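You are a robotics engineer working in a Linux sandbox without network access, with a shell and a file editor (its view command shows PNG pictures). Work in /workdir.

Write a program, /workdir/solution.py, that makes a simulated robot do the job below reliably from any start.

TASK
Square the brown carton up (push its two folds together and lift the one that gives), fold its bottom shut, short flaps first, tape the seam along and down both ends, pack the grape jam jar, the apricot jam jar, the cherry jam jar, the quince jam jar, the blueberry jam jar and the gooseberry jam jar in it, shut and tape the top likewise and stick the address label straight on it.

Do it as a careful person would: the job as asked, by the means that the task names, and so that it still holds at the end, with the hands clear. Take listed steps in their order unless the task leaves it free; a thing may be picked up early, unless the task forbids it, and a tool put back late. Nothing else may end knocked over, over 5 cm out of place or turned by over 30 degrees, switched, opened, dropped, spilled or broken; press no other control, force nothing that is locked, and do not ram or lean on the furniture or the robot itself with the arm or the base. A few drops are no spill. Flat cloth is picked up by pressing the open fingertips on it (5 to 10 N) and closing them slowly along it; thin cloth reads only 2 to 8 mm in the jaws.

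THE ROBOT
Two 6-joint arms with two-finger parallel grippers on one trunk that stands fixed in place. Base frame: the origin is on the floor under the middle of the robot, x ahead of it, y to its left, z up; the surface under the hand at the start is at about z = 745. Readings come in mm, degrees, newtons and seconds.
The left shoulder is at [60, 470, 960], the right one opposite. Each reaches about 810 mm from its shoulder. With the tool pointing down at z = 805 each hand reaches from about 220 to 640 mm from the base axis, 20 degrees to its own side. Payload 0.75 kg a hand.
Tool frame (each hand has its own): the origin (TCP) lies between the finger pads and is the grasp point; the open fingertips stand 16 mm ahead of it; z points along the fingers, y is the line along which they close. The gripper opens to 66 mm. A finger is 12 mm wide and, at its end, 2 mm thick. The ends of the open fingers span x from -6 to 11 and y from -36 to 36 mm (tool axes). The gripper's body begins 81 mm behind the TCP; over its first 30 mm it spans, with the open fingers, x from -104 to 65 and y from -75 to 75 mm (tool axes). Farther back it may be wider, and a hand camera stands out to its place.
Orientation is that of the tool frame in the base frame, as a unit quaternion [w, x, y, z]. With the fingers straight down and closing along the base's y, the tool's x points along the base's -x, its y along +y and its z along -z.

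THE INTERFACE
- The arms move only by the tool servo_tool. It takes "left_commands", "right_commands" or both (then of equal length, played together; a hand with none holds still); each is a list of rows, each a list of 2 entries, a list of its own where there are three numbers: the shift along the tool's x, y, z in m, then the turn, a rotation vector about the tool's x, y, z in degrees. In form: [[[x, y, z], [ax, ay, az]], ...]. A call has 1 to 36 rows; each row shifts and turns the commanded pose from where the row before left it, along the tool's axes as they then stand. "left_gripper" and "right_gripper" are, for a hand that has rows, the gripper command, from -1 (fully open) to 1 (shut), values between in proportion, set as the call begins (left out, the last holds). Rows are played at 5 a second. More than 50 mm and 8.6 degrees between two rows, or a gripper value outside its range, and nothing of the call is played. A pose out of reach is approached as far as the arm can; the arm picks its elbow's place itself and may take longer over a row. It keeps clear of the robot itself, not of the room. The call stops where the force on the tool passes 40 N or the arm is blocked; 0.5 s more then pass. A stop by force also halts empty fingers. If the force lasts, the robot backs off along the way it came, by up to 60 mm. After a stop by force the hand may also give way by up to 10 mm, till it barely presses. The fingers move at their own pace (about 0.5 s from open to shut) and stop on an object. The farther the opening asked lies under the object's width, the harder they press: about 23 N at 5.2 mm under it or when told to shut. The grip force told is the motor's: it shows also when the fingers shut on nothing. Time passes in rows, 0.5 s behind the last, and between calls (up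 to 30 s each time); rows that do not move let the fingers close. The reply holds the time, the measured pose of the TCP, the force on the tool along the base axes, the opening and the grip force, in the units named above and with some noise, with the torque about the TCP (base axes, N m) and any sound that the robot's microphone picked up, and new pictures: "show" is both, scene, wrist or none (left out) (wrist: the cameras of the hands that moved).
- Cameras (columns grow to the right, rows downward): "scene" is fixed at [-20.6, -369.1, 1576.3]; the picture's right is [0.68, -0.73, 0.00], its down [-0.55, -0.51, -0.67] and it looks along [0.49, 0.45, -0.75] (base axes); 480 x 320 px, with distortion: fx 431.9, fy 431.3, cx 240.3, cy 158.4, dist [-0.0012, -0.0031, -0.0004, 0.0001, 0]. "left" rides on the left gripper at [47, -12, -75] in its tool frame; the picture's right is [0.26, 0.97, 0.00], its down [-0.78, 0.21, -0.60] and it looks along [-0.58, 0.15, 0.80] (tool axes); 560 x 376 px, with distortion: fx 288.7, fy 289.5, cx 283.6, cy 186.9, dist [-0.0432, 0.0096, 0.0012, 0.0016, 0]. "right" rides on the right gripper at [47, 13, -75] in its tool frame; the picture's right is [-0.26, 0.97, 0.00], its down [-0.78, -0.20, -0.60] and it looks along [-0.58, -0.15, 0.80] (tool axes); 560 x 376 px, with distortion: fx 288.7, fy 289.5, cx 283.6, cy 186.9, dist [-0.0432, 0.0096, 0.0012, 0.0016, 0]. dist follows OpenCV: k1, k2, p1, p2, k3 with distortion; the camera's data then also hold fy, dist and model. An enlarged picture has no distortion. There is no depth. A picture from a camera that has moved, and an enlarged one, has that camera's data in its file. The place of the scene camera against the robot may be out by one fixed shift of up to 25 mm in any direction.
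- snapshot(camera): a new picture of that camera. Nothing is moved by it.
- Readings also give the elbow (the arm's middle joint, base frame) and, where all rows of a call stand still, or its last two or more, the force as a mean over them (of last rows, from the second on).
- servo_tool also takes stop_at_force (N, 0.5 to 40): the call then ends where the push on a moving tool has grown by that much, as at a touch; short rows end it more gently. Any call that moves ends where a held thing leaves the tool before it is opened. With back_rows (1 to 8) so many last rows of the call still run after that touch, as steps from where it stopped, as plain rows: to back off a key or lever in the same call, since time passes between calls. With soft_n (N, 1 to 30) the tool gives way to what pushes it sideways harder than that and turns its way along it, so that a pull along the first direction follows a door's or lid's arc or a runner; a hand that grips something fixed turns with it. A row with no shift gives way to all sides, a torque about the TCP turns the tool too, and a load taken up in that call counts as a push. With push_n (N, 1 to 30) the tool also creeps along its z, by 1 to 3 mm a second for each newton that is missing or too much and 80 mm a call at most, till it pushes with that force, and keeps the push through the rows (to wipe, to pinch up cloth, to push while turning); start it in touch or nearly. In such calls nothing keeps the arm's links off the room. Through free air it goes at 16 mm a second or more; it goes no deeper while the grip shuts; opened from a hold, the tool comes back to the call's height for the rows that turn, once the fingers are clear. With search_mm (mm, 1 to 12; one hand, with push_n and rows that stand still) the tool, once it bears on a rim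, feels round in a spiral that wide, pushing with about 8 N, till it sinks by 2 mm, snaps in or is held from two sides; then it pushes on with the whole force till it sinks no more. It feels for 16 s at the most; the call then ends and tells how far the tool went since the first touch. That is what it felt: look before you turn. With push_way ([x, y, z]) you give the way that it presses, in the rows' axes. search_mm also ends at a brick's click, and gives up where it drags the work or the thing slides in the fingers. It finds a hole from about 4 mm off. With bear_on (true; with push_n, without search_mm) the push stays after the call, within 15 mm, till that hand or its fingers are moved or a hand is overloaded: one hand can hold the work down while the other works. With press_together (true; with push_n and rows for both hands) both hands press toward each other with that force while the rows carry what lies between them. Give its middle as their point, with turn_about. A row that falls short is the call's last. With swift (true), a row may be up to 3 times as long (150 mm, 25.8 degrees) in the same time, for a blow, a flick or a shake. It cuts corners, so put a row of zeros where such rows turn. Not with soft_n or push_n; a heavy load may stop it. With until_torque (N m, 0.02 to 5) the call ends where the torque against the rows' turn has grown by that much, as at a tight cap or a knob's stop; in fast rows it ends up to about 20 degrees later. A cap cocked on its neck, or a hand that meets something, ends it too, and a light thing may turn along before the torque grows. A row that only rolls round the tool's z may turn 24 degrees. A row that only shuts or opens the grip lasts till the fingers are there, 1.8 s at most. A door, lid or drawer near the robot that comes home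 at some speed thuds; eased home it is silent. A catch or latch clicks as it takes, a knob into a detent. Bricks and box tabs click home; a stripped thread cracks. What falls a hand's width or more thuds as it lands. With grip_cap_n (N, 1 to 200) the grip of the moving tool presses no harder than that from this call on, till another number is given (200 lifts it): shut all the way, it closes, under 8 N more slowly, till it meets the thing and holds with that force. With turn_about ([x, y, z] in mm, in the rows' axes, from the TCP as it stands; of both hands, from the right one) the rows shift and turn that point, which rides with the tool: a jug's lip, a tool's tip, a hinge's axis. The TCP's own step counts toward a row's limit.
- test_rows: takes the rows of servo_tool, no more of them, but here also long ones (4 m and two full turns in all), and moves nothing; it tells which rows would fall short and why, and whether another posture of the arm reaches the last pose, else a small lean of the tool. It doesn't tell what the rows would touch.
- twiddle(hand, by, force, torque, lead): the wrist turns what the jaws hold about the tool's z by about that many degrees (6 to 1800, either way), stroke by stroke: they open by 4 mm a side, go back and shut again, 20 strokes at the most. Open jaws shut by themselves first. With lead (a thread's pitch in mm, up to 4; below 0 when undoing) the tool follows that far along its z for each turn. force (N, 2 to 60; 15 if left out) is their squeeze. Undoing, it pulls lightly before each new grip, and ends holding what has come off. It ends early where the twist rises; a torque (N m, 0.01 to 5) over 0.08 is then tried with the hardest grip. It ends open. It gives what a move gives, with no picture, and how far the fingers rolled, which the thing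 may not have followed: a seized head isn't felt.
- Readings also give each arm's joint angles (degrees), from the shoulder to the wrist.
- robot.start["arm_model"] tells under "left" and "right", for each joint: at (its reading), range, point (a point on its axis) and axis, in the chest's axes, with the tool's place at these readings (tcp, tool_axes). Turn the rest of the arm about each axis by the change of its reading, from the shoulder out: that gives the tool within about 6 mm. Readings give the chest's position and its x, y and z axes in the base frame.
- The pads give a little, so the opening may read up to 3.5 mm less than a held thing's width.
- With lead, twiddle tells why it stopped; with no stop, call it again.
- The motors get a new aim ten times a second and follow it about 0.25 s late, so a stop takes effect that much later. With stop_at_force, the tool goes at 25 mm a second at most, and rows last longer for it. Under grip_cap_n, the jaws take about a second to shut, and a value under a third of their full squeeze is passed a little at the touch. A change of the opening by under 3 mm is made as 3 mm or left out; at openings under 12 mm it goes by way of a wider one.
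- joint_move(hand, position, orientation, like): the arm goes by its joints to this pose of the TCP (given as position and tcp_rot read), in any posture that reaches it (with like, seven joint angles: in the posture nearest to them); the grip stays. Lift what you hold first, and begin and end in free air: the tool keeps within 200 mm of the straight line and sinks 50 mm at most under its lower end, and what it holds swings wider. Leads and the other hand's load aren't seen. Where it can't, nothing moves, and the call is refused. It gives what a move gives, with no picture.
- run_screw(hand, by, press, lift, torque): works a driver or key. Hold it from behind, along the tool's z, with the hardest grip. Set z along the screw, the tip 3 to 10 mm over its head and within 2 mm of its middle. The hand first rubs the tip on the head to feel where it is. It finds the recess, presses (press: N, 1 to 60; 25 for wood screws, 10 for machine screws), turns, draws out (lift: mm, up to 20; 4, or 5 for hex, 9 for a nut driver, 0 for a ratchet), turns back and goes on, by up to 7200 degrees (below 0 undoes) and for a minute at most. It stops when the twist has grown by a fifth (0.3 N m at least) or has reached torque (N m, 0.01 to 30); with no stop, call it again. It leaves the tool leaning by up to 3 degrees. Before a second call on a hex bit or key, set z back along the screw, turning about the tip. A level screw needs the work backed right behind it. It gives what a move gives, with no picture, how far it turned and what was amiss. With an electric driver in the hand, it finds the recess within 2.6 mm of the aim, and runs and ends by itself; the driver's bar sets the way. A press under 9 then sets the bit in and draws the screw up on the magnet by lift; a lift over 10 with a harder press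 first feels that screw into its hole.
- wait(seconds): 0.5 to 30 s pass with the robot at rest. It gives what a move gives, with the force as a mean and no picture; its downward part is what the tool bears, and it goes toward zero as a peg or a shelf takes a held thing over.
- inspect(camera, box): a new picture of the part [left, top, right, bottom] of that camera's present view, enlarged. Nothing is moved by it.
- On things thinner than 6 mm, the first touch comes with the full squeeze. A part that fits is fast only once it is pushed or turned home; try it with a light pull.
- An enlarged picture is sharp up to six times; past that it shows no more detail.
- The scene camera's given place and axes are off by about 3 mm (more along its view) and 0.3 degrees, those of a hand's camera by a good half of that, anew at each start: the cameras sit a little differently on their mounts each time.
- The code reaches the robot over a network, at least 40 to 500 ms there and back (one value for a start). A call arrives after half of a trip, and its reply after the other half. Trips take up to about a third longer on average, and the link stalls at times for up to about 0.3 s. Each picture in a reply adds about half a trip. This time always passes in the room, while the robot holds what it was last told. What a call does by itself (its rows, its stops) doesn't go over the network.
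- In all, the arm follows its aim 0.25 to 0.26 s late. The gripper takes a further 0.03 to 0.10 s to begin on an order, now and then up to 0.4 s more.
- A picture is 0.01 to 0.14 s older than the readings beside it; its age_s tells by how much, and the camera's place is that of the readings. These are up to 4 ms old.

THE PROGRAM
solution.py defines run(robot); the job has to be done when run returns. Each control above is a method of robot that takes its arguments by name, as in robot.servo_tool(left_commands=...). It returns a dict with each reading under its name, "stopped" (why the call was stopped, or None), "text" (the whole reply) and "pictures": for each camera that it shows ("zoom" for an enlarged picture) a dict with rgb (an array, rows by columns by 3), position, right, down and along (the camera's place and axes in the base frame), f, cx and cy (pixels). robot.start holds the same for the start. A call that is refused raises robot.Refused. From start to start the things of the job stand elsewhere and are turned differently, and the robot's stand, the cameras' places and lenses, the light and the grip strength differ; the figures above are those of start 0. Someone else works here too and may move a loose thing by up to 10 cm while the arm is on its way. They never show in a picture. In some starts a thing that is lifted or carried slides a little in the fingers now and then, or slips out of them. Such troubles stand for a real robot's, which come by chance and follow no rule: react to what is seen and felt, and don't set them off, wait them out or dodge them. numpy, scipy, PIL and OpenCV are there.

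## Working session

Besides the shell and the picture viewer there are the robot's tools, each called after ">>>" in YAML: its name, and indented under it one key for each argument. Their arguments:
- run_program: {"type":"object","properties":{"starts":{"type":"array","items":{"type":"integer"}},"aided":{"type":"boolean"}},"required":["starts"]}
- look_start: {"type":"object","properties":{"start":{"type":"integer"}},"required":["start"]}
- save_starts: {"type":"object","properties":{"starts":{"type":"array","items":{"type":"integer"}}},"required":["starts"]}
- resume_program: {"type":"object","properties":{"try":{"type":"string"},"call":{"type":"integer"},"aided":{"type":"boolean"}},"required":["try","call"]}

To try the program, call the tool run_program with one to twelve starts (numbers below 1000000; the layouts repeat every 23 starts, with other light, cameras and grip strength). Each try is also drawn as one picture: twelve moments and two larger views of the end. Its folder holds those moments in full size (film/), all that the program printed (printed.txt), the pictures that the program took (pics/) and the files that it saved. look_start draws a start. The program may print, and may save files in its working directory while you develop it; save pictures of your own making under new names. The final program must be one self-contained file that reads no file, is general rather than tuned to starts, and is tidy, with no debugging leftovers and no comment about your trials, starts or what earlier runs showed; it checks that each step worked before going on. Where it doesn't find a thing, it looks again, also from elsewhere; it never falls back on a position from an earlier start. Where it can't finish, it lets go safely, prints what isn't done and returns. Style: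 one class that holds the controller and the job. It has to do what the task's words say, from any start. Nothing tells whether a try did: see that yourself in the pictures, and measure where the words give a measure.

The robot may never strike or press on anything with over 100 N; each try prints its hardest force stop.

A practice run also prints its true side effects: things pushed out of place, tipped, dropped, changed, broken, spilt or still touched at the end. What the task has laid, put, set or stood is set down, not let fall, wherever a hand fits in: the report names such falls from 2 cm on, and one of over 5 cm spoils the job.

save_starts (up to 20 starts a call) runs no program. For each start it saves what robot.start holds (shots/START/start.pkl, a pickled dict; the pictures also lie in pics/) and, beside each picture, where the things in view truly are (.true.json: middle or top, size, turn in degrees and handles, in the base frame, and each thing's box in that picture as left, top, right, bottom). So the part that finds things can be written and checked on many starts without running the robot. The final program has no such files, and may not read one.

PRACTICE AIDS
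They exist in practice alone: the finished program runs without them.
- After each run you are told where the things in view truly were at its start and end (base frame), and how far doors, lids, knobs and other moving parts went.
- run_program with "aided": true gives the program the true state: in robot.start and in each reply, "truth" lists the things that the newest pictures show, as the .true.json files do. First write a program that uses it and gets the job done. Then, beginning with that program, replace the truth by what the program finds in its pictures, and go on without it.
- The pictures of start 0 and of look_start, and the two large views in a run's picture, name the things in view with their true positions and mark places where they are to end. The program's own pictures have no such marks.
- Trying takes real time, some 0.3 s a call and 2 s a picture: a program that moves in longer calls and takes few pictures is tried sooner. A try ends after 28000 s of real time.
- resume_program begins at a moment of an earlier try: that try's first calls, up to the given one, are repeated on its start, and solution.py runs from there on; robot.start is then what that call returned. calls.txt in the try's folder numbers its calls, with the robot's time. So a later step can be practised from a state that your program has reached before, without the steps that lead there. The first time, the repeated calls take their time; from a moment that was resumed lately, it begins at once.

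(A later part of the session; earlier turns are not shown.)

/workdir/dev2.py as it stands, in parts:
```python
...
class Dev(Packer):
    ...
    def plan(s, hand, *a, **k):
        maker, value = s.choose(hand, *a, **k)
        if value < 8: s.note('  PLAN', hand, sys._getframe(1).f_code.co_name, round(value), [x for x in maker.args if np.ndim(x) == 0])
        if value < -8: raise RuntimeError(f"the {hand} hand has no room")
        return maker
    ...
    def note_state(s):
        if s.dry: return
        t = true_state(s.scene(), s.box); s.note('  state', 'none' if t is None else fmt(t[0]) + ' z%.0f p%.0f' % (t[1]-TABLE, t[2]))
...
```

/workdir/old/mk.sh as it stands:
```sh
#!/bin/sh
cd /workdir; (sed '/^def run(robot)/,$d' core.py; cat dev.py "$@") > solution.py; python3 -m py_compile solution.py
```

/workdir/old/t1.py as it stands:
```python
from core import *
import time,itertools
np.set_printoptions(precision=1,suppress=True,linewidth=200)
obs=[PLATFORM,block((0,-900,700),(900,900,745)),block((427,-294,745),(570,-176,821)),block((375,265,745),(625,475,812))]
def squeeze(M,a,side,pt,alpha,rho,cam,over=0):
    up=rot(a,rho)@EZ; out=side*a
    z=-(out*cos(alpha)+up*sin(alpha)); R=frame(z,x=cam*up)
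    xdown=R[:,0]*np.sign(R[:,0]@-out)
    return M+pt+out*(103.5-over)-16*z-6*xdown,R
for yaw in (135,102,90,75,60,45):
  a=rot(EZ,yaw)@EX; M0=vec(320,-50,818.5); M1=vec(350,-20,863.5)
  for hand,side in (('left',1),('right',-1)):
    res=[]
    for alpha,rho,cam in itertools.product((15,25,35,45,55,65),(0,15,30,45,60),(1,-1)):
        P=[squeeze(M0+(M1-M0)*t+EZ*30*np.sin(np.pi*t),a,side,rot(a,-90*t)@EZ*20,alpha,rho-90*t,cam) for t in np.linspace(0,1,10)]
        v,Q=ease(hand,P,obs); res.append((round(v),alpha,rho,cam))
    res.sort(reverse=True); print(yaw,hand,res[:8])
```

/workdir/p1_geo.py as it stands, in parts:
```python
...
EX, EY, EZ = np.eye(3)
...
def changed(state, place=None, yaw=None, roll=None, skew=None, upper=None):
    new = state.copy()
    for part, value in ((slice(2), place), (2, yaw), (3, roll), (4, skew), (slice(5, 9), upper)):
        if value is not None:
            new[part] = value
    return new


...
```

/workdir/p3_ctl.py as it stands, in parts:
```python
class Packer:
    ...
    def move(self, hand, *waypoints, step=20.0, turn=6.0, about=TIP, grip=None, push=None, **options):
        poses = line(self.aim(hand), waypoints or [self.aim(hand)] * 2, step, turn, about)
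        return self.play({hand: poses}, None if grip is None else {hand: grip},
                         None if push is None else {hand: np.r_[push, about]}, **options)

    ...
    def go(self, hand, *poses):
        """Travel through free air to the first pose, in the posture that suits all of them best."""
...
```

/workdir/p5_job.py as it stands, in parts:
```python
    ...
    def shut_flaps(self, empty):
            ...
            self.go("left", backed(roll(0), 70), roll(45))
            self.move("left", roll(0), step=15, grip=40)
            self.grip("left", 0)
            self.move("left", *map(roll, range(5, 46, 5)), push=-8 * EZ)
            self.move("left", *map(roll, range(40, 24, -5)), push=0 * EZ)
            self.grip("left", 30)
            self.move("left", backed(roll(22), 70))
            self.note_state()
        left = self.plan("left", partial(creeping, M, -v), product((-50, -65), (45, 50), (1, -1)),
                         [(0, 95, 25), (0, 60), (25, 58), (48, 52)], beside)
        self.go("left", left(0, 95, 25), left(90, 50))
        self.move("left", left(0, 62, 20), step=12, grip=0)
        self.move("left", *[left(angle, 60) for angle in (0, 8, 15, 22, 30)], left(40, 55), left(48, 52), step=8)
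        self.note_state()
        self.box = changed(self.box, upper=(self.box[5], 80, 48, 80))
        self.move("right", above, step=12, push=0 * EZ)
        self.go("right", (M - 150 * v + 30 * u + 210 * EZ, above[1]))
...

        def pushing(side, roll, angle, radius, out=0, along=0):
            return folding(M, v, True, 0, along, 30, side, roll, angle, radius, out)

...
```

```bash
cd /workdir && cat p2_img.py p4_vis.py dev2.py mk.sh lg.sh probe.py t1.py
```

```text
# ---------------------------------------------------------------------- pictures

def project(view, points):
    """Pixels of base-frame points in a view; points behind the camera land far outside."""
    X = (np.asarray(points, float) - view["C"]) @ view["R"]
    z = np.maximum(X[..., 2], 1e-3)
    x, y = np.clip(X[..., 0] / z, -2, 2), np.clip(X[..., 1] / z, -2, 2)
    k1, k2, p1, p2, _ = view["dist"]
    r2 = x * x + y * y
    g = 1 + k1 * r2 + k2 * r2 * r2
    return np.stack([view["cx"] + view["f"] * (x * g + 2 * p1 * x * y + p2 * (r2 + 2 * x * x)),
                     view["cy"] + view["fy"] * (y * g + p1 * (r2 + 2 * y * y) + 2 * p2 * x * y)], -1)


def sample(image, pixels, nearest=False):
    """The image's values at an array of pixels; zero outside."""
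    u = np.asarray(pixels, np.float32)
    flat = u if u.ndim == 3 else u.reshape(1, -1, 2)
    out = cv2.remap(image, flat[..., 0], flat[..., 1], cv2.INTER_NEAREST if nearest else cv2.INTER_LINEAR)
    return out.reshape(u.shape[:-1] + image.shape[2:])


def clear_of_fingers(rgb):
    """Mask of a hand's picture without the large black shapes at its lower rim."""
    level = cv2.GaussianBlur(rgb.max(2), (0, 0), 1.5)
    dark = (level < 0.27 * np.percentile(level, 85)).astype(np.uint8)
    _, parts = cv2.connectedComponents(cv2.morphologyEx(dark, cv2.MORPH_OPEN, np.ones((5, 5))))
    rim = np.r_[parts[-1], parts[110:, 0], parts[110:, -1]]
    return cv2.erode(1 - np.isin(parts, rim[rim > 0]).astype(np.uint8), np.ones((7, 7)), borderValue=0)


def camera_pose(view, errors):
    """Where a hand's camera truly is, given the errors of the joints' zeros, of its seat and of the pedestal."""
    p, R = fk(arm_at(view["hand"], errors[12:]), view["q"] + errors[:6])
    place, axes = view["in_tool"]
    return p + R @ (place + errors[6:9]), R @ rot(errors[9:12]) @ axes


def table_features(view):
    """SIFT features of the view laid flat on the table: places, rays and descriptors."""
    cell, height = 1.25, TABLE + 5
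    x, y = np.meshgrid(np.arange(170, 900, cell), np.arange(-750, 750, cell))
    plane = np.stack([x, y, np.full_like(x, height)], -1)
    pixels = project(view, plane)
    flat = sample(cv2.cvtColor(view["rgb"], cv2.COLOR_RGB2GRAY), pixels)
    mask = sample(cv2.erode(view["clear"], np.ones((7, 7))), pixels, nearest=True)
    mask[np.linalg.norm(plane - view["C"], axis=-1) > 2.0 * (view["C"][2] - TABLE)] = 0
    sift = cv2.SIFT_create(contrastThreshold=0.01, edgeThreshold=12)
    keys = {(round(k.pt[0]), round(k.pt[1])): k for k in sift.detect(flat, mask) if k.size > 3}
    for key in keys.values():
        key.angle = 0
    keys, descriptors = sift.compute(flat, list(keys.values()))
    if len(keys) < 10:
        return None
    places = np.array([[170 + k.pt[0] * cell, -750 + k.pt[1] * cell, height] for k in keys])
    return places, (places - view["C"]) @ view["R"], np.sqrt(descriptors / descriptors.sum(1, keepdims=True))


def matched_rays(one, other):
    """Pairs of rays to the same marks on the table, from the features of two views."""
    distance = np.sqrt(np.maximum(2 - 2 * one[2] @ other[2].T, 0))
    distance[np.linalg.norm(one[0][:, None] - other[0], axis=2) > 95] = 2
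    nearest, two = distance.argmin(1), np.partition(distance, 1, axis=1)
    mutual = distance.argmin(0)[nearest] == np.arange(len(nearest))
    i = np.flatnonzero(mutual & (two[:, 0] < np.minimum(0.85 * two[:, 1], 0.55)))
    if len(i) >= 10:
        _, inliers = cv2.findHomography(one[0][i, :2], other[0][nearest[i], :2], cv2.RANSAC, 2.5)
        if inliers is not None and inliers.sum() >= 10:
            i = i[inliers[:, 0] > 0][:80]
            return np.stack([one[1][i], other[1][nearest[i]]], 1)
    return np.zeros((0, 2, 3))


def common_marks(views):
    """For each mark that two views share: the numbers of those views, and their rays to it."""
    features = [(k, found) for k, found in enumerate(map(table_features, views)) if found]
    matches = [((a, b), matched_rays(one, other)) for a, one in features for b, other in features if b < a]
    pairs = np.array([pair for pair, rays in matches for _ in rays])
    if len(pairs) < 200:
        raise RuntimeError("the table shows too few marks")
    return pairs, np.concatenate([rays for _, rays in matches])

    # ------------------------------------------------------------------ cameras

    def view(self, hand):
        """A new picture of a hand's camera, with the camera put where it truly is."""
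        picture = self.call("snapshot", camera=hand)["pictures"][hand]
        axes = Rotation.from_matrix(np.c_[picture["right"], picture["down"], picture["along"]]).as_matrix()
        p, R = self.read_pose(hand)
        view = {key: picture[key] for key in ("rgb", "f", "fy", "cx", "cy", "dist")}
        view.update(hand=hand, q=self.read_joints(hand), in_tool=((picture["position"] - p) @ R, R.T @ axes),
                    clear=clear_of_fingers(picture["rgb"]))
        view["C"], view["R"] = camera_pose(view, self.errors[hand])
        return view

    def survey(self):
        """Pictures of the whole table from both hands, in varied postures."""
        stations = [(350, 420, 1070, 0, 15, 0), (420, 560, 1080, 75, 8, 0), (340, 240, 1060, 25, 15, 0),
                    (330, 190, 1050, 95, 0, 0), (250, 310, 960, 110, 30, -40), (430, 140, 920, 0, -20, -30),
                    (290, 20, 1030, -10, 40, 50), (400, 40, 980, -80, 40, 50), (280, 290, 1040, -30, 40, 30)]
        views = []
        for hand in HANDS:
            self.park(hand)
        for hand, s in SIDE.items():
            for x, y, z, yaw, pitch, roll in stations:
                self.go(hand, (vec(x, -s * y, z), down(s * yaw, pitch, s * roll)))
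                views.append(self.view(hand))
            self.park(hand)
        return views

    def calibrate(self, views, pairs, rays, blocks=()):
        """Find the errors of both arms and their cameras that make all views agree.

        The marks that the pairs of rays go to lie on the table or on top of the blocks.
        """
        spread = np.tile([2, 0.4, 0.4, 3, 3, 3, 1.8, 1.8, 1.8, 0.18, 0.18, 0.18, 0.2, 0.2], 2)

        def on_table(x):
            errors = dict(zip(HANDS, x.reshape(2, -1)))
            C, R = (np.array(a)[pairs] for a in zip(*[camera_pose(view, errors[view["hand"]]) for view in views]))
            ways = np.einsum("nkij,nkj->nki", R, rays)
            ways /= -ways[..., 2:]
            return C + ways * (C[..., 2:] - TABLE), ways

        def misfit(x):
            gap, parallax = (a[:, 0, :2] - a[:, 1, :2] for a in on_table(x))
            return (gap - heights[:, None] * parallax).ravel()

        x, heights = np.concatenate([self.errors[hand] for hand in HANDS]), np.zeros(len(pairs))
        places, ways = on_table(x)
        for height in np.arange(0, 78, 0.5) if blocks else ():
            heights[gaps((places - height * ways).mean(1), blocks) <= 0.25] = height
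        for scale in (4, 2, 1.5, 1, 1, 1, 1) if blocks else (30, 15, 8, 5, 4, 3, 3):
            r = misfit(x)
            J = np.array([misfit(x + d) - r for d in np.eye(len(x)) * 1e-3]).T / 1e-3
            weighted = J.T * (0.1 / (scale**2 + (r * r).reshape(-1, 2).sum(1).repeat(2)))
            x = x - np.linalg.solve(weighted @ J + np.diag(spread**-2), weighted @ r + x / spread**2)
        self.note("calibrated", len(pairs), np.median(abs(misfit(x))).round(2), x.reshape(2, -1).round(2).tolist())
        if blocks and np.median(abs(misfit(x))) > 1.2:
            raise RuntimeError("the pictures don't agree")
        for hand, errors in zip(HANDS, x.reshape(2, -1)):
            self.q[hand] = self.q[hand] + (errors - self.errors[hand])[:6]
            self.errors[hand], self.arm[hand] = errors, arm_at(hand, errors[12:])
        for view in views:
            view["C"], view["R"] = camera_pose(view, self.errors[view["hand"]])

    def look(self, hand, target, yaws, rises=(57, 66, 48), distances=(360, 400, 320)):
        """A view of the target from the first of these directions that suits the arm."""
        options = [(target, yaw, rise, distance) for distance in distances for rise in rises for yaw in yaws]
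        self.go(hand, self.plan(hand, looking, options, [()], self.around(hand))())
        if self.last[hand + "_gripper_width"] < 60:
            self.grip(hand, 66)
        return self.view(hand)

    def find_carton(self, *guesses, hands=HANDS):
        """Look at the carton, which should be in one of these states, from above and aside."""
        guesses = guesses or [self.box]
        self.box = guesses[0]
        for hand in hands:
            self.park(hand)
        self.track([self.view(hand) for hand in hands], guesses)

    def confirm(self, *hands):
        """Just before a touch: is the carton still where it was seen?"""
        before = self.box
        self.track([self.view(hand) for hand in hands or HANDS], [before])
        if abs(self.box - before)[:3].max() > 6:
            raise RuntimeError("the carton has moved")


import pickle, traceback, copy, time, os, sys
np.set_printoptions(precision=1, suppress=True, linewidth=250)
WALLS = ('front', 'right', 'back', 'left')
def short(t): return t['name'].replace('brown carton ', '').replace(' jam jar', '')
def true_tube(T):
    """middle, axes (u, n, w) and skew from truth parts"""
    def res(x):
        K = rot(x[3:6]); u, n, w = K.T; s = u*cos(x[6]) + n*sin(x[6]); A = x[:3] - 100*u - 70*s
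        P = [A, A+200*u, A+200*u+140*s, A+140*s, A]; o = []
        for k, name in enumerate(WALLS):
            d = unit(P[k+1]-P[k]); m = np.cross(w, d); c = (P[k]+P[k+1])/2 - 1.75*m
            t = T.get('brown carton' if k == 0 else name+' wall')
            if t: o += list(c - t['centre'])
            if t and k: o += list(30*(w - t['axis'])) + [2*((180-x[6] if k == 2 else x[6]) - t['now'])]
            for e, sg in (('bottom', 1), ('top', -1)):
                t = T.get(f'{name} {e} flap')
                if t:
                    pv = c + sg*HINGE[k % 2]*w
                    o += list(pv - t['pivot']) + list(.5*(pv + 35.5*(sg*w*cos(t['now']) + m*sin(t['now'])) - t['centre'])) + list(30*(-sg*d - t['axis']))
        return np.array(o)
    if len(res(np.zeros(7))) < 15: return None
    for v in ([90,0,0], [0,0,0], [180,0,0], [-90,0,0], [0,0,120], [0,170,0], [60,60,60]):
        s = least_squares(res, np.r_[350, 0, 800, v, 60], max_nfev=60)
        if np.sqrt(np.mean(s.fun**2)) < 1.5: return s.x[:3], rot(s.x[3:6]), s.x[6]
def true_state(T, guess):
    fit = true_tube(T)
    if fit is None: return None
    M, K, th = fit; G = rot(EZ, guess[2]) @ rot(EX, guess[3]); out = []
    for S, order, flip in (((1,1,1), (0,1,2,3), 0), ((-1,-1,1), (2,3,0,1), 0), ((1,-1,-1), (2,1,0,3), 1), ((-1,1,-1), (0,3,2,1), 1)):
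        A = K*S; yaw = yaw_of(A[:, 0]); roll = np.degrees(np.arctan2(A[2, 1], A[2, 2]))
        fl = [T.get(f'{WALLS[k]} {e} flap', {}).get('now', guess[5+4*i+j]) for i, e in enumerate(('top', 'bottom') if flip else ('bottom', 'top')) for j, k in enumerate(order)]
        out.append((np.trace(G.T @ A), vec(*M[:2], guess[2]+wrap(yaw-guess[2]), roll, 180-th if flip else th, *fl), M[2], np.degrees(np.arcsin(A[2, 0]))))
    return max(out, key=lambda o: o[0])[1:]
def fmt(s): return ' '.join(f'{x:.0f}' for x in s[:2]) + ' y%.1f r%.0f k%.1f [' % tuple(s[2:5]) + ' '.join(f'{x:.0f}' for x in s[5:9]) + '|' + ' '.join(f'{x:.0f}' for x in s[9:]) + ']'
class Dev(Packer):
    SKIP = ('robot', 'last', 'f', 'LOG', 'ST', 'n', 'DATA', 'fresh', 't0')
    def __init__(s, robot):
        s.f = open('log.txt', 'w'); s.LOG = []; s.ST = {}; s.n = 0; s.T = {}; s.fresh = {}; s.DATA = []; s.stage = ''; s.quiet = 0; s.t0 = time.time()
        s.dry = getattr(robot, 'dry', False) is True
        super().__init__(robot); s.absorb(robot.start)
        if 'RESUME' in globals() and not s.dry:
            s.n, S = pickle.load(open('/workdir/runs/'+RESUME[0]+'/st.pkl', 'rb'))[RESUME[1]]; s.__dict__.update(S)
    def absorb(s, r):
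        if r.get('truth') is not None and r.get('pictures'):
            s.fresh = {short(t): t for t in r['truth']}; s.T.update(s.fresh)
    def mark(s, name):
        s.ST[name] = (s.n, copy.deepcopy({k: v for k, v in s.__dict__.items() if k not in s.SKIP and not callable(v)}))
        pickle.dump(s.ST, open('st.pkl', 'wb')); s.note('MARK', name, 'call', s.n, 't%.0f' % s.last['t'], 'cpu%.0f' % time.process_time())
    def note(s, *a):
        if str(a[0]) != 'choose' or not s.quiet: print(*a, file=s.f, flush=True)
    def opening(s, *a):
        s.quiet += 1; r = super().opening(*a); s.quiet -= 1; return r
    def choose(s, *a, **k):
        s.quiet += 1; r = super().choose(*a, **k); s.quiet -= 1; return r
    def plan(s, hand, *a, **k):
        maker, value = s.choose(hand, *a, **k)
        if value < 8: s.note('  PLAN', hand, sys._getframe(1).f_code.co_name, round(value), [x for x in maker.args if np.ndim(x) == 0])
        if value < -8: raise RuntimeError(f"the {hand} hand has no room")
        return maker
    def call(s, tool, **a):
        r = super().call(tool, **a); s.n += 1; s.absorb(r)
        if tool in ('servo_tool', 'joint_move') and not s.dry:
            hands = [h for h in HANDS if h+'_commands' in a or a.get('hand') == h]
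            o = f"{s.n} {sys._getframe(1).f_code.co_name[0]}{s.where()}"
            for h in hands: o += f" |{h[0]} {s.measured(h)[0].round()} e{s.lag(h).round(1)} F{np.array(r[h+'_ft_force']).round()} w{r[h+'_gripper_width']:.0f}"
            if r.get('stopped'): o += ' STOP ' + r['stopped'][:130]
            if 'out of reach' in r['text']: o += ' TEXT ' + r['text'][r['text'].find('out of reach')-20:][:260].replace('\n', ' ')
            if r.get('heard'): o += ' HEARD ' + str(r['heard'])
            s.note('.' + ' '.join(o.replace('. ', ' ').replace('.]', ']').replace('-0 ', '0 ').replace('-0]', '0]').split()).replace('[ ', '['))
        return r
    def where(s):
        f = sys._getframe(2)
        while f.f_code.co_name in ('play', 'move', 'swing', 'go', 'shift', 'grip', 'move_both', 'go_both', 'call', 'roll'): f = f.f_back
        return f' {f.f_code.co_name}:{f.f_lineno}'
    def view(s, hand):
        if s.dry: return {'hand': hand}
        v = super().view(hand); v['truth'] = s.fresh; v['n'] = s.n; v['arms'] = {h: (s.arm[h], s.read_joints(h)+s.errors[h][:6], s.last[h+'_gripper_width']) for h in HANDS}
        return v
    def scene(s):
        s.call('snapshot', camera='scene'); return s.fresh
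    def keep(s, kind, views, **k):
        s.DATA.append(dict(kind=kind, stage=s.stage, n=s.n, views=[{**v, 'rgb': cv2.imencode('.png', v['rgb'])[1], 'clear': None} for v in views], things=copy.deepcopy(s.things), **k))
    def truth_of(s, views):
        T = {}
        for v in views: T.update(v['truth'])
        return T
    def true_box(s, views, guesses):
        T = {**s.scene(), **s.truth_of(views)}
        out = [(true_state(T, g), g) for g in guesses]
        if out[0][0] is None: return None
        return min(out, key=lambda o: abs(o[0][0]-o[1])[2:].sum())[0][0]
    def track(s, views, guesses):
        if s.dry: s.box = guesses[0]; return
        true = s.true_box(views, guesses)
        s.keep('carton', views, guesses=list(guesses), true=true, by=sys._getframe(1).f_code.co_name)
        if true is None: s.note('  NO TRUTH'); s.box = guesses[0]; return
        s.note('  BOX', fmt(true), ' guess', fmt(guesses[0]) if abs(true-guesses[0]).max() > 2 else 'same')
        s.box = true.copy(); s.box[3] = 90*round(true[3]/90)
    def note_state(s):
        if s.dry: return
        t = true_state(s.scene(), s.box); s.note('  state', 'none' if t is None else fmt(t[0]) + ' z%.0f p%.0f' % (t[1]-TABLE, t[2]))
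    def truth_things(s):
        T = s.T; f = lambda t: (vec(*t['centre'][:2], TABLE), rot(EZ, t['yaw']))
        s.things = {}
        for k, name in (('feeder', 'label feeder'), ('board', 'jam jar board')):
            a, b, c = T[name]['size']; s.things[k] = [block((-a/2, -b/2, 0), (a/2, b/2, c), *f(T[name]))]
        s.true_label(); s.things['feeder'].append(block((-57, -38, -4), (57, 38, 0), s.label[0], rot(EZ, yaw_of(s.label[1]))))
        t = T['jam parcel leaflet']; A = rot(EZ, t['yaw']+90)
        s.things['leaflet'] = [block((0, -210, 0), (20, 210, 282), vec(*t['centre'][:2], TABLE) - 96*A[:, 0], A @ rot(EY, 20))]
        for n in JARS: s.true_jar(n)
        s.true_gun(); s.gun_home = s.gun
    def true_label(s):
        t = s.T['address label']; s.label = vec(*t['centre'][:2], LABEL_LEVEL), heading(t['yaw']+90)
    def true_jar(s, n):
        s.jars[n] = vec(*s.T[n]['centre'][:2]); s.things[n] = [block((-23, -23, 0), (23, 23, 67), vec(*s.jars[n], TABLE))]
    def true_gun(s):
        t = s.T['red tape gun']; s.lay_gun(vec(*t['handles'][0][:2], GUN_LEVEL), rot(EZ, t['yaw']))
    def find_things(s):
        views = s.survey()
        if not s.dry:
            s.keep('survey', views); marks = common_marks(views); s.calibrate(views, *marks)
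        s.truth_things(); s.box = s.true_flat()
        if not s.dry:
            s.calibrate(views, *marks, s.fixed('gun', 'leaflet')[1:] + plates(s.box)); s.keep('calibrated', [], errors=copy.deepcopy(s.errors), true=dict(s.T))
        s.find_carton()
    def true_flat(s):
        t = s.T['inside']; c = vec(*t['top']) + rot(EZ, t['yaw']) @ vec(70, 42, 0)
        return carton(c[0], c[1], t['yaw'], 90, 2)
    def find_gun(s):
        v = s.look('right', s.gun[0] + s.gun[1] @ vec(90, 10, 0), yaw_of(s.gun[1][:, 0]) + vec(0, 20, -20), (75, 66), (300, 330))
        if not s.dry: s.keep('gun', [v], guess=s.gun, true=s.T['red tape gun']); s.true_gun()
    def confirm_gun(s):
        v = s.view('right')
        if not s.dry: s.keep('gun_near', [v], guess=s.gun, true=s.T['red tape gun'])
    def see_grasp(s):
        v = s.view('right')
        if s.dry: s.grasp = vec(47, 0, -3), down(0, -41)
        else:
            g = s.T['red tape gun']; p, R = s.measured('right'); H = (vec(*g['handles'][0])-p) @ R; C = (vec(*g['centre'])-p) @ R; d = s.grasp[1] @ (C-H)
            droop = np.degrees(np.arctan2(-d[2], d[0])); gR = down(0, -34-droop); s.grasp = -gR @ H, gR; s.note('  droop', round(droop, 1), s.grasp[0], d)
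            s.keep('grasp', [v], true=g, grasp=s.grasp, pose=(p, R))
        s.carry_gun()
    def note_roller(s, top, u):
        if s.dry: return
        g = s.scene().get('red tape gun')
        if not g: return
        H, C = vec(*g['handles'][0]), vec(*g['centre']); p, R = s.measured('right'); Z = R @ s.grasp[1].T @ EZ; d = unit(C-H); Z = unit(Z-d*(d@Z))
        X = rot(Z, -10.4) @ d; P = C + 141.5*X - 51*np.cross(Z, X); A = np.c_[u, np.cross(EZ, u), EZ]; P0 = p + R @ s.grasp[1].T @ (ROLLER - s.grasp[0])
        t = true_state(s.fresh, s.box); T = top if t is None else vec(*t[0][:2], t[1]+50.25)
        s.note('    roller', ((P-T) @ A).round(), 'vs model', ((P-P0) @ A).round(), 'box', ((T-top) @ A).round())
    def find_jar(s, name):
        if not s.dry: s.true_jar(name)
    def confirm_jar(s, name):
        v = s.view('left')
        if not s.dry: s.keep('jar', [v], name=name, guess=s.jars[name], true=s.T[name]); s.true_jar(name)
    def note_jars(s):
        v = s.view('left')
        if s.dry: return
        M, u, w = s.upright(); s.keep('packed', [v], box=s.box)
        s.note('  jars', *[f"{n[:3]}{((vec(*t['centre'])-vec(*M[:2], TABLE)) @ np.c_[u, w, EZ]).round().astype(int).tolist()}t{t['tilt']}" for n, t in s.fresh.items() if n in JARS and n not in s.things])
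    def find_label(s):
        v = s.look('right', s.label[0], yaw_of(s.label[1]) + vec(20, 0, 40), (70, 60), (240, 280))
        if not s.dry: s.keep('label', [v], guess=s.label, true=s.T['address label']); s.true_label()
    def confirm_label(s):
        v = s.view('right')
        if not s.dry: s.keep('label_near', [v], guess=s.label, true=s.T['address label'])
    def note_label(s):
        if s.dry: return
        v = [s.view(h) for h in HANDS]; s.scene(); L = s.T['address label']; M, u, w = s.upright(); s.keep('label_held', v, true=L, box=s.box)
        s.note('  label', ((vec(*L['centre'])-M) @ np.c_[u, w, EZ]).round(), 'yaw', round(wrap(L['yaw']+90-s.box[2])), 'tilt', L['tilt'], L['foot_top_z'])
    def work(s):
        steps = s.steps(); first = 0; extra = []
        if 'RESUME' in globals() and not s.dry:
            first = RESUME[1]
            if isinstance(first, str): extra = [('tape', s.tape_end)]; first = 6 if first == 'shut1' else 17
        for k, (name, step) in [(-1, e) for e in extra] + list(enumerate(steps))[first:]:
            s.stage = name; s.note('==', k, name); s.mark(k)
            if k >= globals().get('UNTIL', 99): return
            step()
        for h in HANDS: s.park(h)
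        s.note('DONE')
def run(robot):
    b = Dev(robot)
    try: b.work()
    except Exception as e: b.note('EXC', '/'.join(f'{x.name}:{x.lineno}' for x in traceback.extract_tb(e.__traceback__)[2:]), repr(e)); print('EXC', b.stage, e)
    pickle.dump(b.DATA, open('data.pkl', 'wb'))
    return b
#!/bin/sh
# mk.sh ["RESUME=(..)"] : dev build
cd /workdir; (cat p1_geo.py p2_img.py p3_ctl.py p4_vis.py p5_job.py dev2.py; for a in "$@"; do echo "$a"; done) > solution.py; python3 -m py_compile solution.py
#!/bin/sh
# lg.sh run [from-pattern] [to-pattern]: log without the swings
sed -n "/${2:-^}/,/${3:-^NEVER}/p" /workdir/runs/$1*/log.txt | grep -vE '^\.[0-9]+ s |^MARK|guess same| park:' | grep -vE "${X:-^NEVER}" | sed 's/-0 /0 /g; s/-0|/0|/g; s/-0]/0]/g; s/\[0 0 0 0|0 0 0 0\]//g' | cut -c1-${C:-170}
def probe(self):
    poses, end = self.standing_up(self.box)[0]; hand = 'right'
    self.go(hand, *poses)
    self.move(hand, poses[1], step=15, grip=60); self.grip(hand, 0); self.note_state()
    for a, b in ((2, 3), (3, 7), (7, -3)):
        self.move(hand, *poses[a:b]); self.view('left'); self.note_state()
    for z in (60, 40, 25, 12, 0):
        self.move(hand, moved(poses[-2], z*EZ), step=8); self.view('left'); self.note_state(); self.note(self.q[hand], self.read_joints(hand)+self.errors[hand][:6]-self.q[hand])
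Dev.work = probe
from solution import *
class R: start=pickle.load(open('shots/4/start.pkl','rb')); dry=True
os.chdir('/tmp'); b=Dev(R); b.things={}
for pl in ((335,5),(320,10),(335,-30),(335,35)):
  b.box=carton(*pl,-31.5); M,u,v=b.upright()
  right = partial(folding, M, -u, False, 66, 15, 0, -14, -1)
  b.q['right']=b.suits('right',[right(30,90),right(92,66)])[1][-1]
  o=[]
  for al,side,roll in product((-60,-75,-88),(35,45,55,65),(1,-1)):
    P=[creeping(M,-v,al,side,roll,*k) for k in ((15,95,25),(15,58),(48,52),(70,50),(91,48))]
    o.append((round(b.suits('left',P,b.fixed()+b.other_arm('left'),0)[0]),round(b.suits('left',P,b.fixed(),0)[0]),al,side,roll))
  print(pl,sorted(o)[::-1][:7])
```

```bash
cd /workdir && ls runs | tail -5 && grep MARK runs/105_start4/log.txt; ./lg.sh 105 '== 5' | tail -60; python3 t1.py
```

```text
101_start4
102_start4
103_start4
104_start4
105_start4
MARK 2 call 92 t181 cpu0
MARK 3 call 109 t213 cpu1
MARK 4 call 142 t283 cpu2
MARK 5 call 174 t342 cpu3
== 5 shutting and taping its bottom
START ('right', -15, -10, 1) 2
.179 p start_short_flap:1150 |r [426 -41 951] e[-0.3 -0.7 1.7] F[-6 -6 -3] w44
.180 p start_short_flap:1151 |r [427 -40 951] e[0.9 0 2.1] F[-2 -2 -1] w2
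.181 p start_short_flap:1152 |r [400 -23 938] e[-0.6 0.4 2 ] F[1 5 5] w2
  state 331 -3 y-30.7 r0 k89.0 [0 47 -3 -1|0 1 0 -1] z119 p0
.183 p start_short_flap:1154 |r [411 -31 948] e[-1.2 -0.2 2.4] F[-4 -7 0] w2
.184 p start_short_flap:1155 |r [410 -31 949] e[-1.5 -0.3 3.3] F[-6 -9 -3] w30
.185 p start_short_flap:1156 |r [382 -27 1015] e[-0.5 0.7 0 ] F[4 6 2] w30
  BOX 330 -3 y-30.8 r0 k88.9 [0 22 -3 -1|0 1 0 -1]  guess 331 0 y-31.1 r0 k89.1 [0 24 -3 -1|0 1 0 -1]
START ('right', 0, 10, -1) 2
.195 p start_short_flap:1150 |r [242 49 951] e[0.3 -1.2 1.8] F[-4 -9 -2] w44
.196 p start_short_flap:1151 |r [242 49 951] e[0.3 -1.1 2 ] F[-1 -2 0] w2
.197 p start_short_flap:1152 |r [271 32 937] e[2.7 -1 1.7] F[-3 -4 3] w2
  state 333 -2 y-29.8 r0 k89.3 [0 22 -3 46|0 1 0 -1] z119 p-0
.199 p start_short_flap:1154 |r [259 40 947] e[2.5 -0.7 1.6] F[0 -3 0] w2
.200 p start_short_flap:1155 |r [258 39 948] e[1.8 -1.7 1.9] F[-2 -3 -1] w30
.201 p start_short_flap:1156 |r [271 16 1013] e[-1.5 0.6 -1.5] F[1 2 -1] w30
  BOX 333 -1 y-29.7 r0 k89.0 [0 22 -3 22|0 1 0 -1]  guess 330 -3 y-30.8 r0 k88.9 [0 22 -3 24|0 1 0 -1]
.212 p crease_short_flaps:1173 |l [273 37 983] e[0.2 0.8 0.8] F[0 0 -2] w44 |r [392 -42 980] e[0.2 0.5 -2.7] F[7 7 1] w44
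.213 p crease_short_flaps:1177 |l [292 26 970] e[-0.1 0.4 0.4] F[1 -4 -1] w44
.214 p crease_short_flaps:1177 |r [373 -31 972] e[0 0.5 2 ] F[4 5 2] w44
.215 p crease_short_flaps:1178 |l [278 34 1020] e[-0.4 0.6 -0.2] F[0 1 -1] w44 |r [387 -41 1021] e[-0.5 -0.8 0 ] F[-7 -8 -4] w44
  BOX 320 7 y-30.0 r0 k88.3 [0 56 -3 52|0 1 0 -1]  guess 333 -1 y-29.7 r0 k89.0 [0 55 -3 55|0 1 0 -1]
.228 p hold_short_flaps:1191 |l [273 61 926] e[0.6 -0.1 5.2] F[0 4 0] w0
.229 p hold_short_flaps:1192 |r [328 -15 929] e[2.7 -0.5 3.6] F[1 2 2] w66
.230 p hold_short_flaps:1193 |r [317 -11 921] e[5.5 -4.8 -0.8] F[-1 -7 1] w66
.231 p hold_short_flaps:1194 |l [240 82 1014] e[-0.2 2.3 -1.1] F[0 1 -2] w0
  state 319 6 y-30.0 r0 k87.9 [0 95 -3 84|0 1 0 -1] z119 p0
.235 p shut_flaps:1208 |l [285 111 935] e[0.7 0.2 -0.2] F[-1 -1 -1] w40
.236 p shut_flaps:1209 |l [284 110 935] e[0.1 -0.5 0.1] F[0 -2 0] w2
.237 p shut_flaps:1210 |l [276 95 928] e[-0.5 -1.6 0 ] F[0 -3 3] w2
.238 p shut_flaps:1211 |l [278 102 932] e[-1.7 -0.4 -0.4] F[0 -2 1] w2
.239 p shut_flaps:1212 |l [278 101 933] e[-1.1 -1 0.4] F[0 -2 0] w30
.240 p shut_flaps:1213 |l [223 119 969] e[-0.1 -0.1 -1 ] F[0 -1 -4] w30
  state 319 10 y-30.4 r0 k87.5 [0 94 18 82|0 1 0 -1] z119 p-0
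  PLAN left shut_flaps -4 [-50, 45, -1]
.245 p shut_flaps:1218 |l [320 123 990] e[0.8 -0.2 0.3] F[2 0 0] w0
.246 p shut_flaps:1219 |l [297 76 968] e[8.8 6 2.9] F[1 4 0] w0
  state 318 9 y-30.3 r0 k87.6 [0 94 36 82|0 1 0 -1] z119 p0
.248 p shut_flaps:1222 |r [315 -8 993] e[1.1 0.2 -2.1] F[7 12 2] w66
.250 p shut_flaps:1224 |l [281 63 926] e[-2.7 0.9 -4.1] F[-2 0 11] w0
  state 300 -23 y-19.8 r0 k87.2 [0 88 17 71|0 1 -6 -1] z119 p-0
.253 p shut_flaps:1234 |r [273 -83 986] e[0.6 -0.6 0.4] F[1 2 1] w0
.254 p shut_flaps:1235 |r [299 -38 981] e[1.2 0.7 1.1] F[3 5 2] w0
.255 p shut_flaps:1236 |r [340 -38 941] e[-6 7.1 15.5] F[-3 -1 17] w0
  state 301 -22 y-19.2 r0 k87.6 [2 87 16 71|0 1 0 -1] z119 p-0
.257 p shut_flaps:1240 |l [308 46 936] e[0.4 10.6 -6.3] F[-6 20 -1] w0
.258 p shut_flaps:1241 |l [314 50 935] e[15.6 31.1 -5.6] F[-2 1 5] w65 STOP stopped in row 4 (left hand): the force on the tool passed its limit at 40 N (the readings are
EXC close_end:1342/shut_flaps:1241/move:666/play:660/check:628 RuntimeError('stopped in row 4 (left hand): the force on the tool passed its limit at 40 N (the readings ar
(335, 5) [(29, 29, -88, 65, -1), (27, 27, -75, 65, -1), (26, 26, -75, 35, -1), (25, 25, -60, 65, 1), (25, 25, -75, 65, 1), (25, 25, -88, 65, 1), (25, 25, -88, 35, -1)]
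(320, 10) [(34, 34, -88, 65, -1), (31, 31, -75, 65, -1), (28, 28, -60, 65, -1), (25, 25, -60, 65, 1), (25, 25, -75, 65, 1), (25, 25, -75, 35, -1), (25, 25, -88, 65, 1)]
(335, -30) [(33, 33, -88, 65, -1), (31, 31, -75, 65, -1), (28, 28, -60, 65, -1), (27, 27, -75, 35, -1), (26, 26, -88, 35, -1), (25, 27, -60, 35, 1), (25, 25, -60, 65, 1)]
(335, 35) [(25, 25, -75, 35, -1), (25, 25, -88, 65, 1), (25, 25, -88, 35, -1), (24, 24, -75, 65, 1), (24, 24, -88, 65, -1), (22, 22, -60, 65, 1), (22, 22, -75, 65, -1)]
```

```bash
cd /workdir && python3 - <<'E'
s=open('p5_job.py').read()
a=s.index("        left = self.plan(\"left\", partial(creeping, M, -v), product((-50, -65)")
b=s.index("        def pushing(side, roll, angle")
s=s[:a]+'''        first = 15 if empty else 0
        left = self.plan("left", partial(creeping, M, -v), product((-75, -60, -88), (50, 35, 65), (-1, 1)),
                         [(first, 95, 25), (first, 58), (48, 52), (91, 48)], beside, 0)
        self.go("left", left(first, 95, 25), left(90, 50))
        self.move("left", left(first, 62, 20), step=12, grip=0)
        self.move("left", *[left(angle, 60) for angle in range(first, 31, 7)], left(40, 55), left(48, 52), step=8)
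        self.note_state()
        self.move("left", left(60, 50), left(75, 48), left(91, 45), step=8, push=-20 * EZ)
        self.box = changed(self.box, upper=(self.box[5], 90, 90, 90))
        self.note_state()
        self.move("right", above, step=12, push=0 * EZ)

'''+s[b:]
open('p5_job.py','w').write(s)
E
./mk.sh "RESUME=('105_start4',5)"
```

```text
(no output)
```

>>> resume_program:
  try: "105_start4"
  call: 174
  aided: true

```text
start 4: the program ran to its end; ended at 516 s after 84 calls; force stops 1, the hardest at 40 N; side effects: jam carton back bottom is still touched; jam carton front bottom is still touched; picture: runs/106_start4/film.png
truly, at the start (base frame, mm): grape jam jar middle [544.0, 383.0, 783.0], turned 126.0 degrees; brown carton inside top [317.0, -5.0, 818.0], turned 0.0 degrees; apricot jam jar middle [503.0, 463.0, 783.0], turned 104.0 degrees; cherry jam jar middle [467.0, 342.0, 783.0], turned 138.0 degrees; quince jam jar middle [425.0, 422.0, 783.0], turned 113.0 degrees; blueberry jam jar middle [389.0, 301.0, 783.0], turned 118.0 degrees; gooseberry jam jar middle [347.0, 381.0, 783.0], turned 130.0 degrees; address label middle [443.0, -176.0, 820.0], turned -87.0 degrees; brown carton left wall middle [286.0, 37.0, 753.0], turned to 2.0 degrees (shut 90.0, open 0.0); brown carton left bottom flap middle [287.0, -43.0, 753.0], turned to 0.0 degrees (shut 90.0, open 0.0); brown carton left top flap middle [286.0, 116.0, 753.0], turned to 0.0 degrees (shut 90.0, open 0.0); brown carton front bottom flap middle [317.0, -47.0, 747.0], turned to 0.0 degrees (shut 90.0, open 0.0); brown carton front top flap middle [316.0, 121.0, 747.0], turned to 0.0 degrees (shut 90.0, open 0.0); brown carton back wall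 middle [456.0, 38.0, 756.0], turned to 178.0 degrees (shut 90.0, open 0.0); brown carton back bottom flap middle [457.0, -46.0, 756.0], turned to 0.0 degrees (shut 90.0, open 0.0); brown carton back top flap middle [456.0, 121.0, 756.0], turned to 0.0 degrees (shut 90.0, open 0.0)
truly, at the end (base frame, mm): brown carton middle [299.0, -131.0, 860.0], turned -9.0 degrees; grape jam jar middle [544.0, 383.0, 783.0], turned 126.0 degrees; apricot jam jar middle [503.0, 463.0, 783.0], turned 104.0 degrees; cherry jam jar middle [467.0, 342.0, 783.0], turned 138.0 degrees; quince jam jar middle [425.0, 422.0, 783.0], turned 113.0 degrees; blueberry jam jar middle [389.0, 301.0, 783.0], turned 118.0 degrees; gooseberry jam jar middle [347.0, 381.0, 783.0], turned 130.0 degrees; address label middle [448.0, -176.0, 831.0], turned -87.0 degrees; brown carton right bottom flap middle [377.0, -72.0, 911.0], turned to 82.6 degrees (shut 90.0, open 0.0); brown carton back bottom flap middle [322.0, -3.0, 946.0], turned to 19.0 degrees (shut 90.0, open 0.0); brown carton right wall middle [412.0, -77.0, 862.0], turned to 89.2 degrees (shut 90.0, open 0.0); brown carton back wall middle [324.0, 10.0, 864.0], turned to 90.8 degrees (shut 90.0, open 0.0); brown carton front bottom flap middle [300.0, -126.0, 944.0], turned to 11.6 degrees (shut 90.0, open 0.0); brown carton left bottom flap middle [245.0, -51.0, 913.0], turned to 78.8 degrees (shut 90.0, open 0.0); brown carton right top flap middle [411.0, -75.0, 782.0], turned to 1.3 degrees (shut 90.0, open 0.0); brown carton left wall middle [211.0, -44.0, 862.0], turned to 89.2 degrees (shut 90.0, open 0.0)
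truly, parts that move: brown carton left wall turns from 90 (shut) to 0 (open) degrees: 2 at the start, 2 to 135 on the way, 89.2 at the end; brown carton left bottom flap turns from 90 (shut) to 0 (open) degrees: 0 at the start, -1.6 to 83.3 on the way, 78.8 at the end; brown carton left top flap turns from 90 (shut) to 0 (open) degrees: 0 at the start, -0.6 to 0.9 on the way, -0.6 at the end; brown carton front bottom flap turns from 90 (shut) to 0 (open) degrees: 0 at the start, 0 to 12.1 on the way, 11.6 at the end; brown carton front top flap turns from 90 (shut) to 0 (open) degrees: 0 at the start, 0 to 1.1 on the way, 1.1 at the end; brown carton back wall turns from 90 (shut) to 0 (open) degrees: 178 at the start, 45 to 178 on the way, 90.8 at the end; brown carton back bottom flap turns from 90 (shut) to 0 (open) degrees: 0 at the start, -15.2 to 40 on the way, 19 at the end; brown carton back top flap turns from 90 (shut) to 0 (open) degrees: 0 at the start, -8.5 to 0.6 on the way, -8.5 at the end
EXC shutting and taping its bottom stopped in row 6 (left hand): the force on the tool passed its limit at 40 N (the readings are from after the stop); the commanded pose is now the measured one
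```

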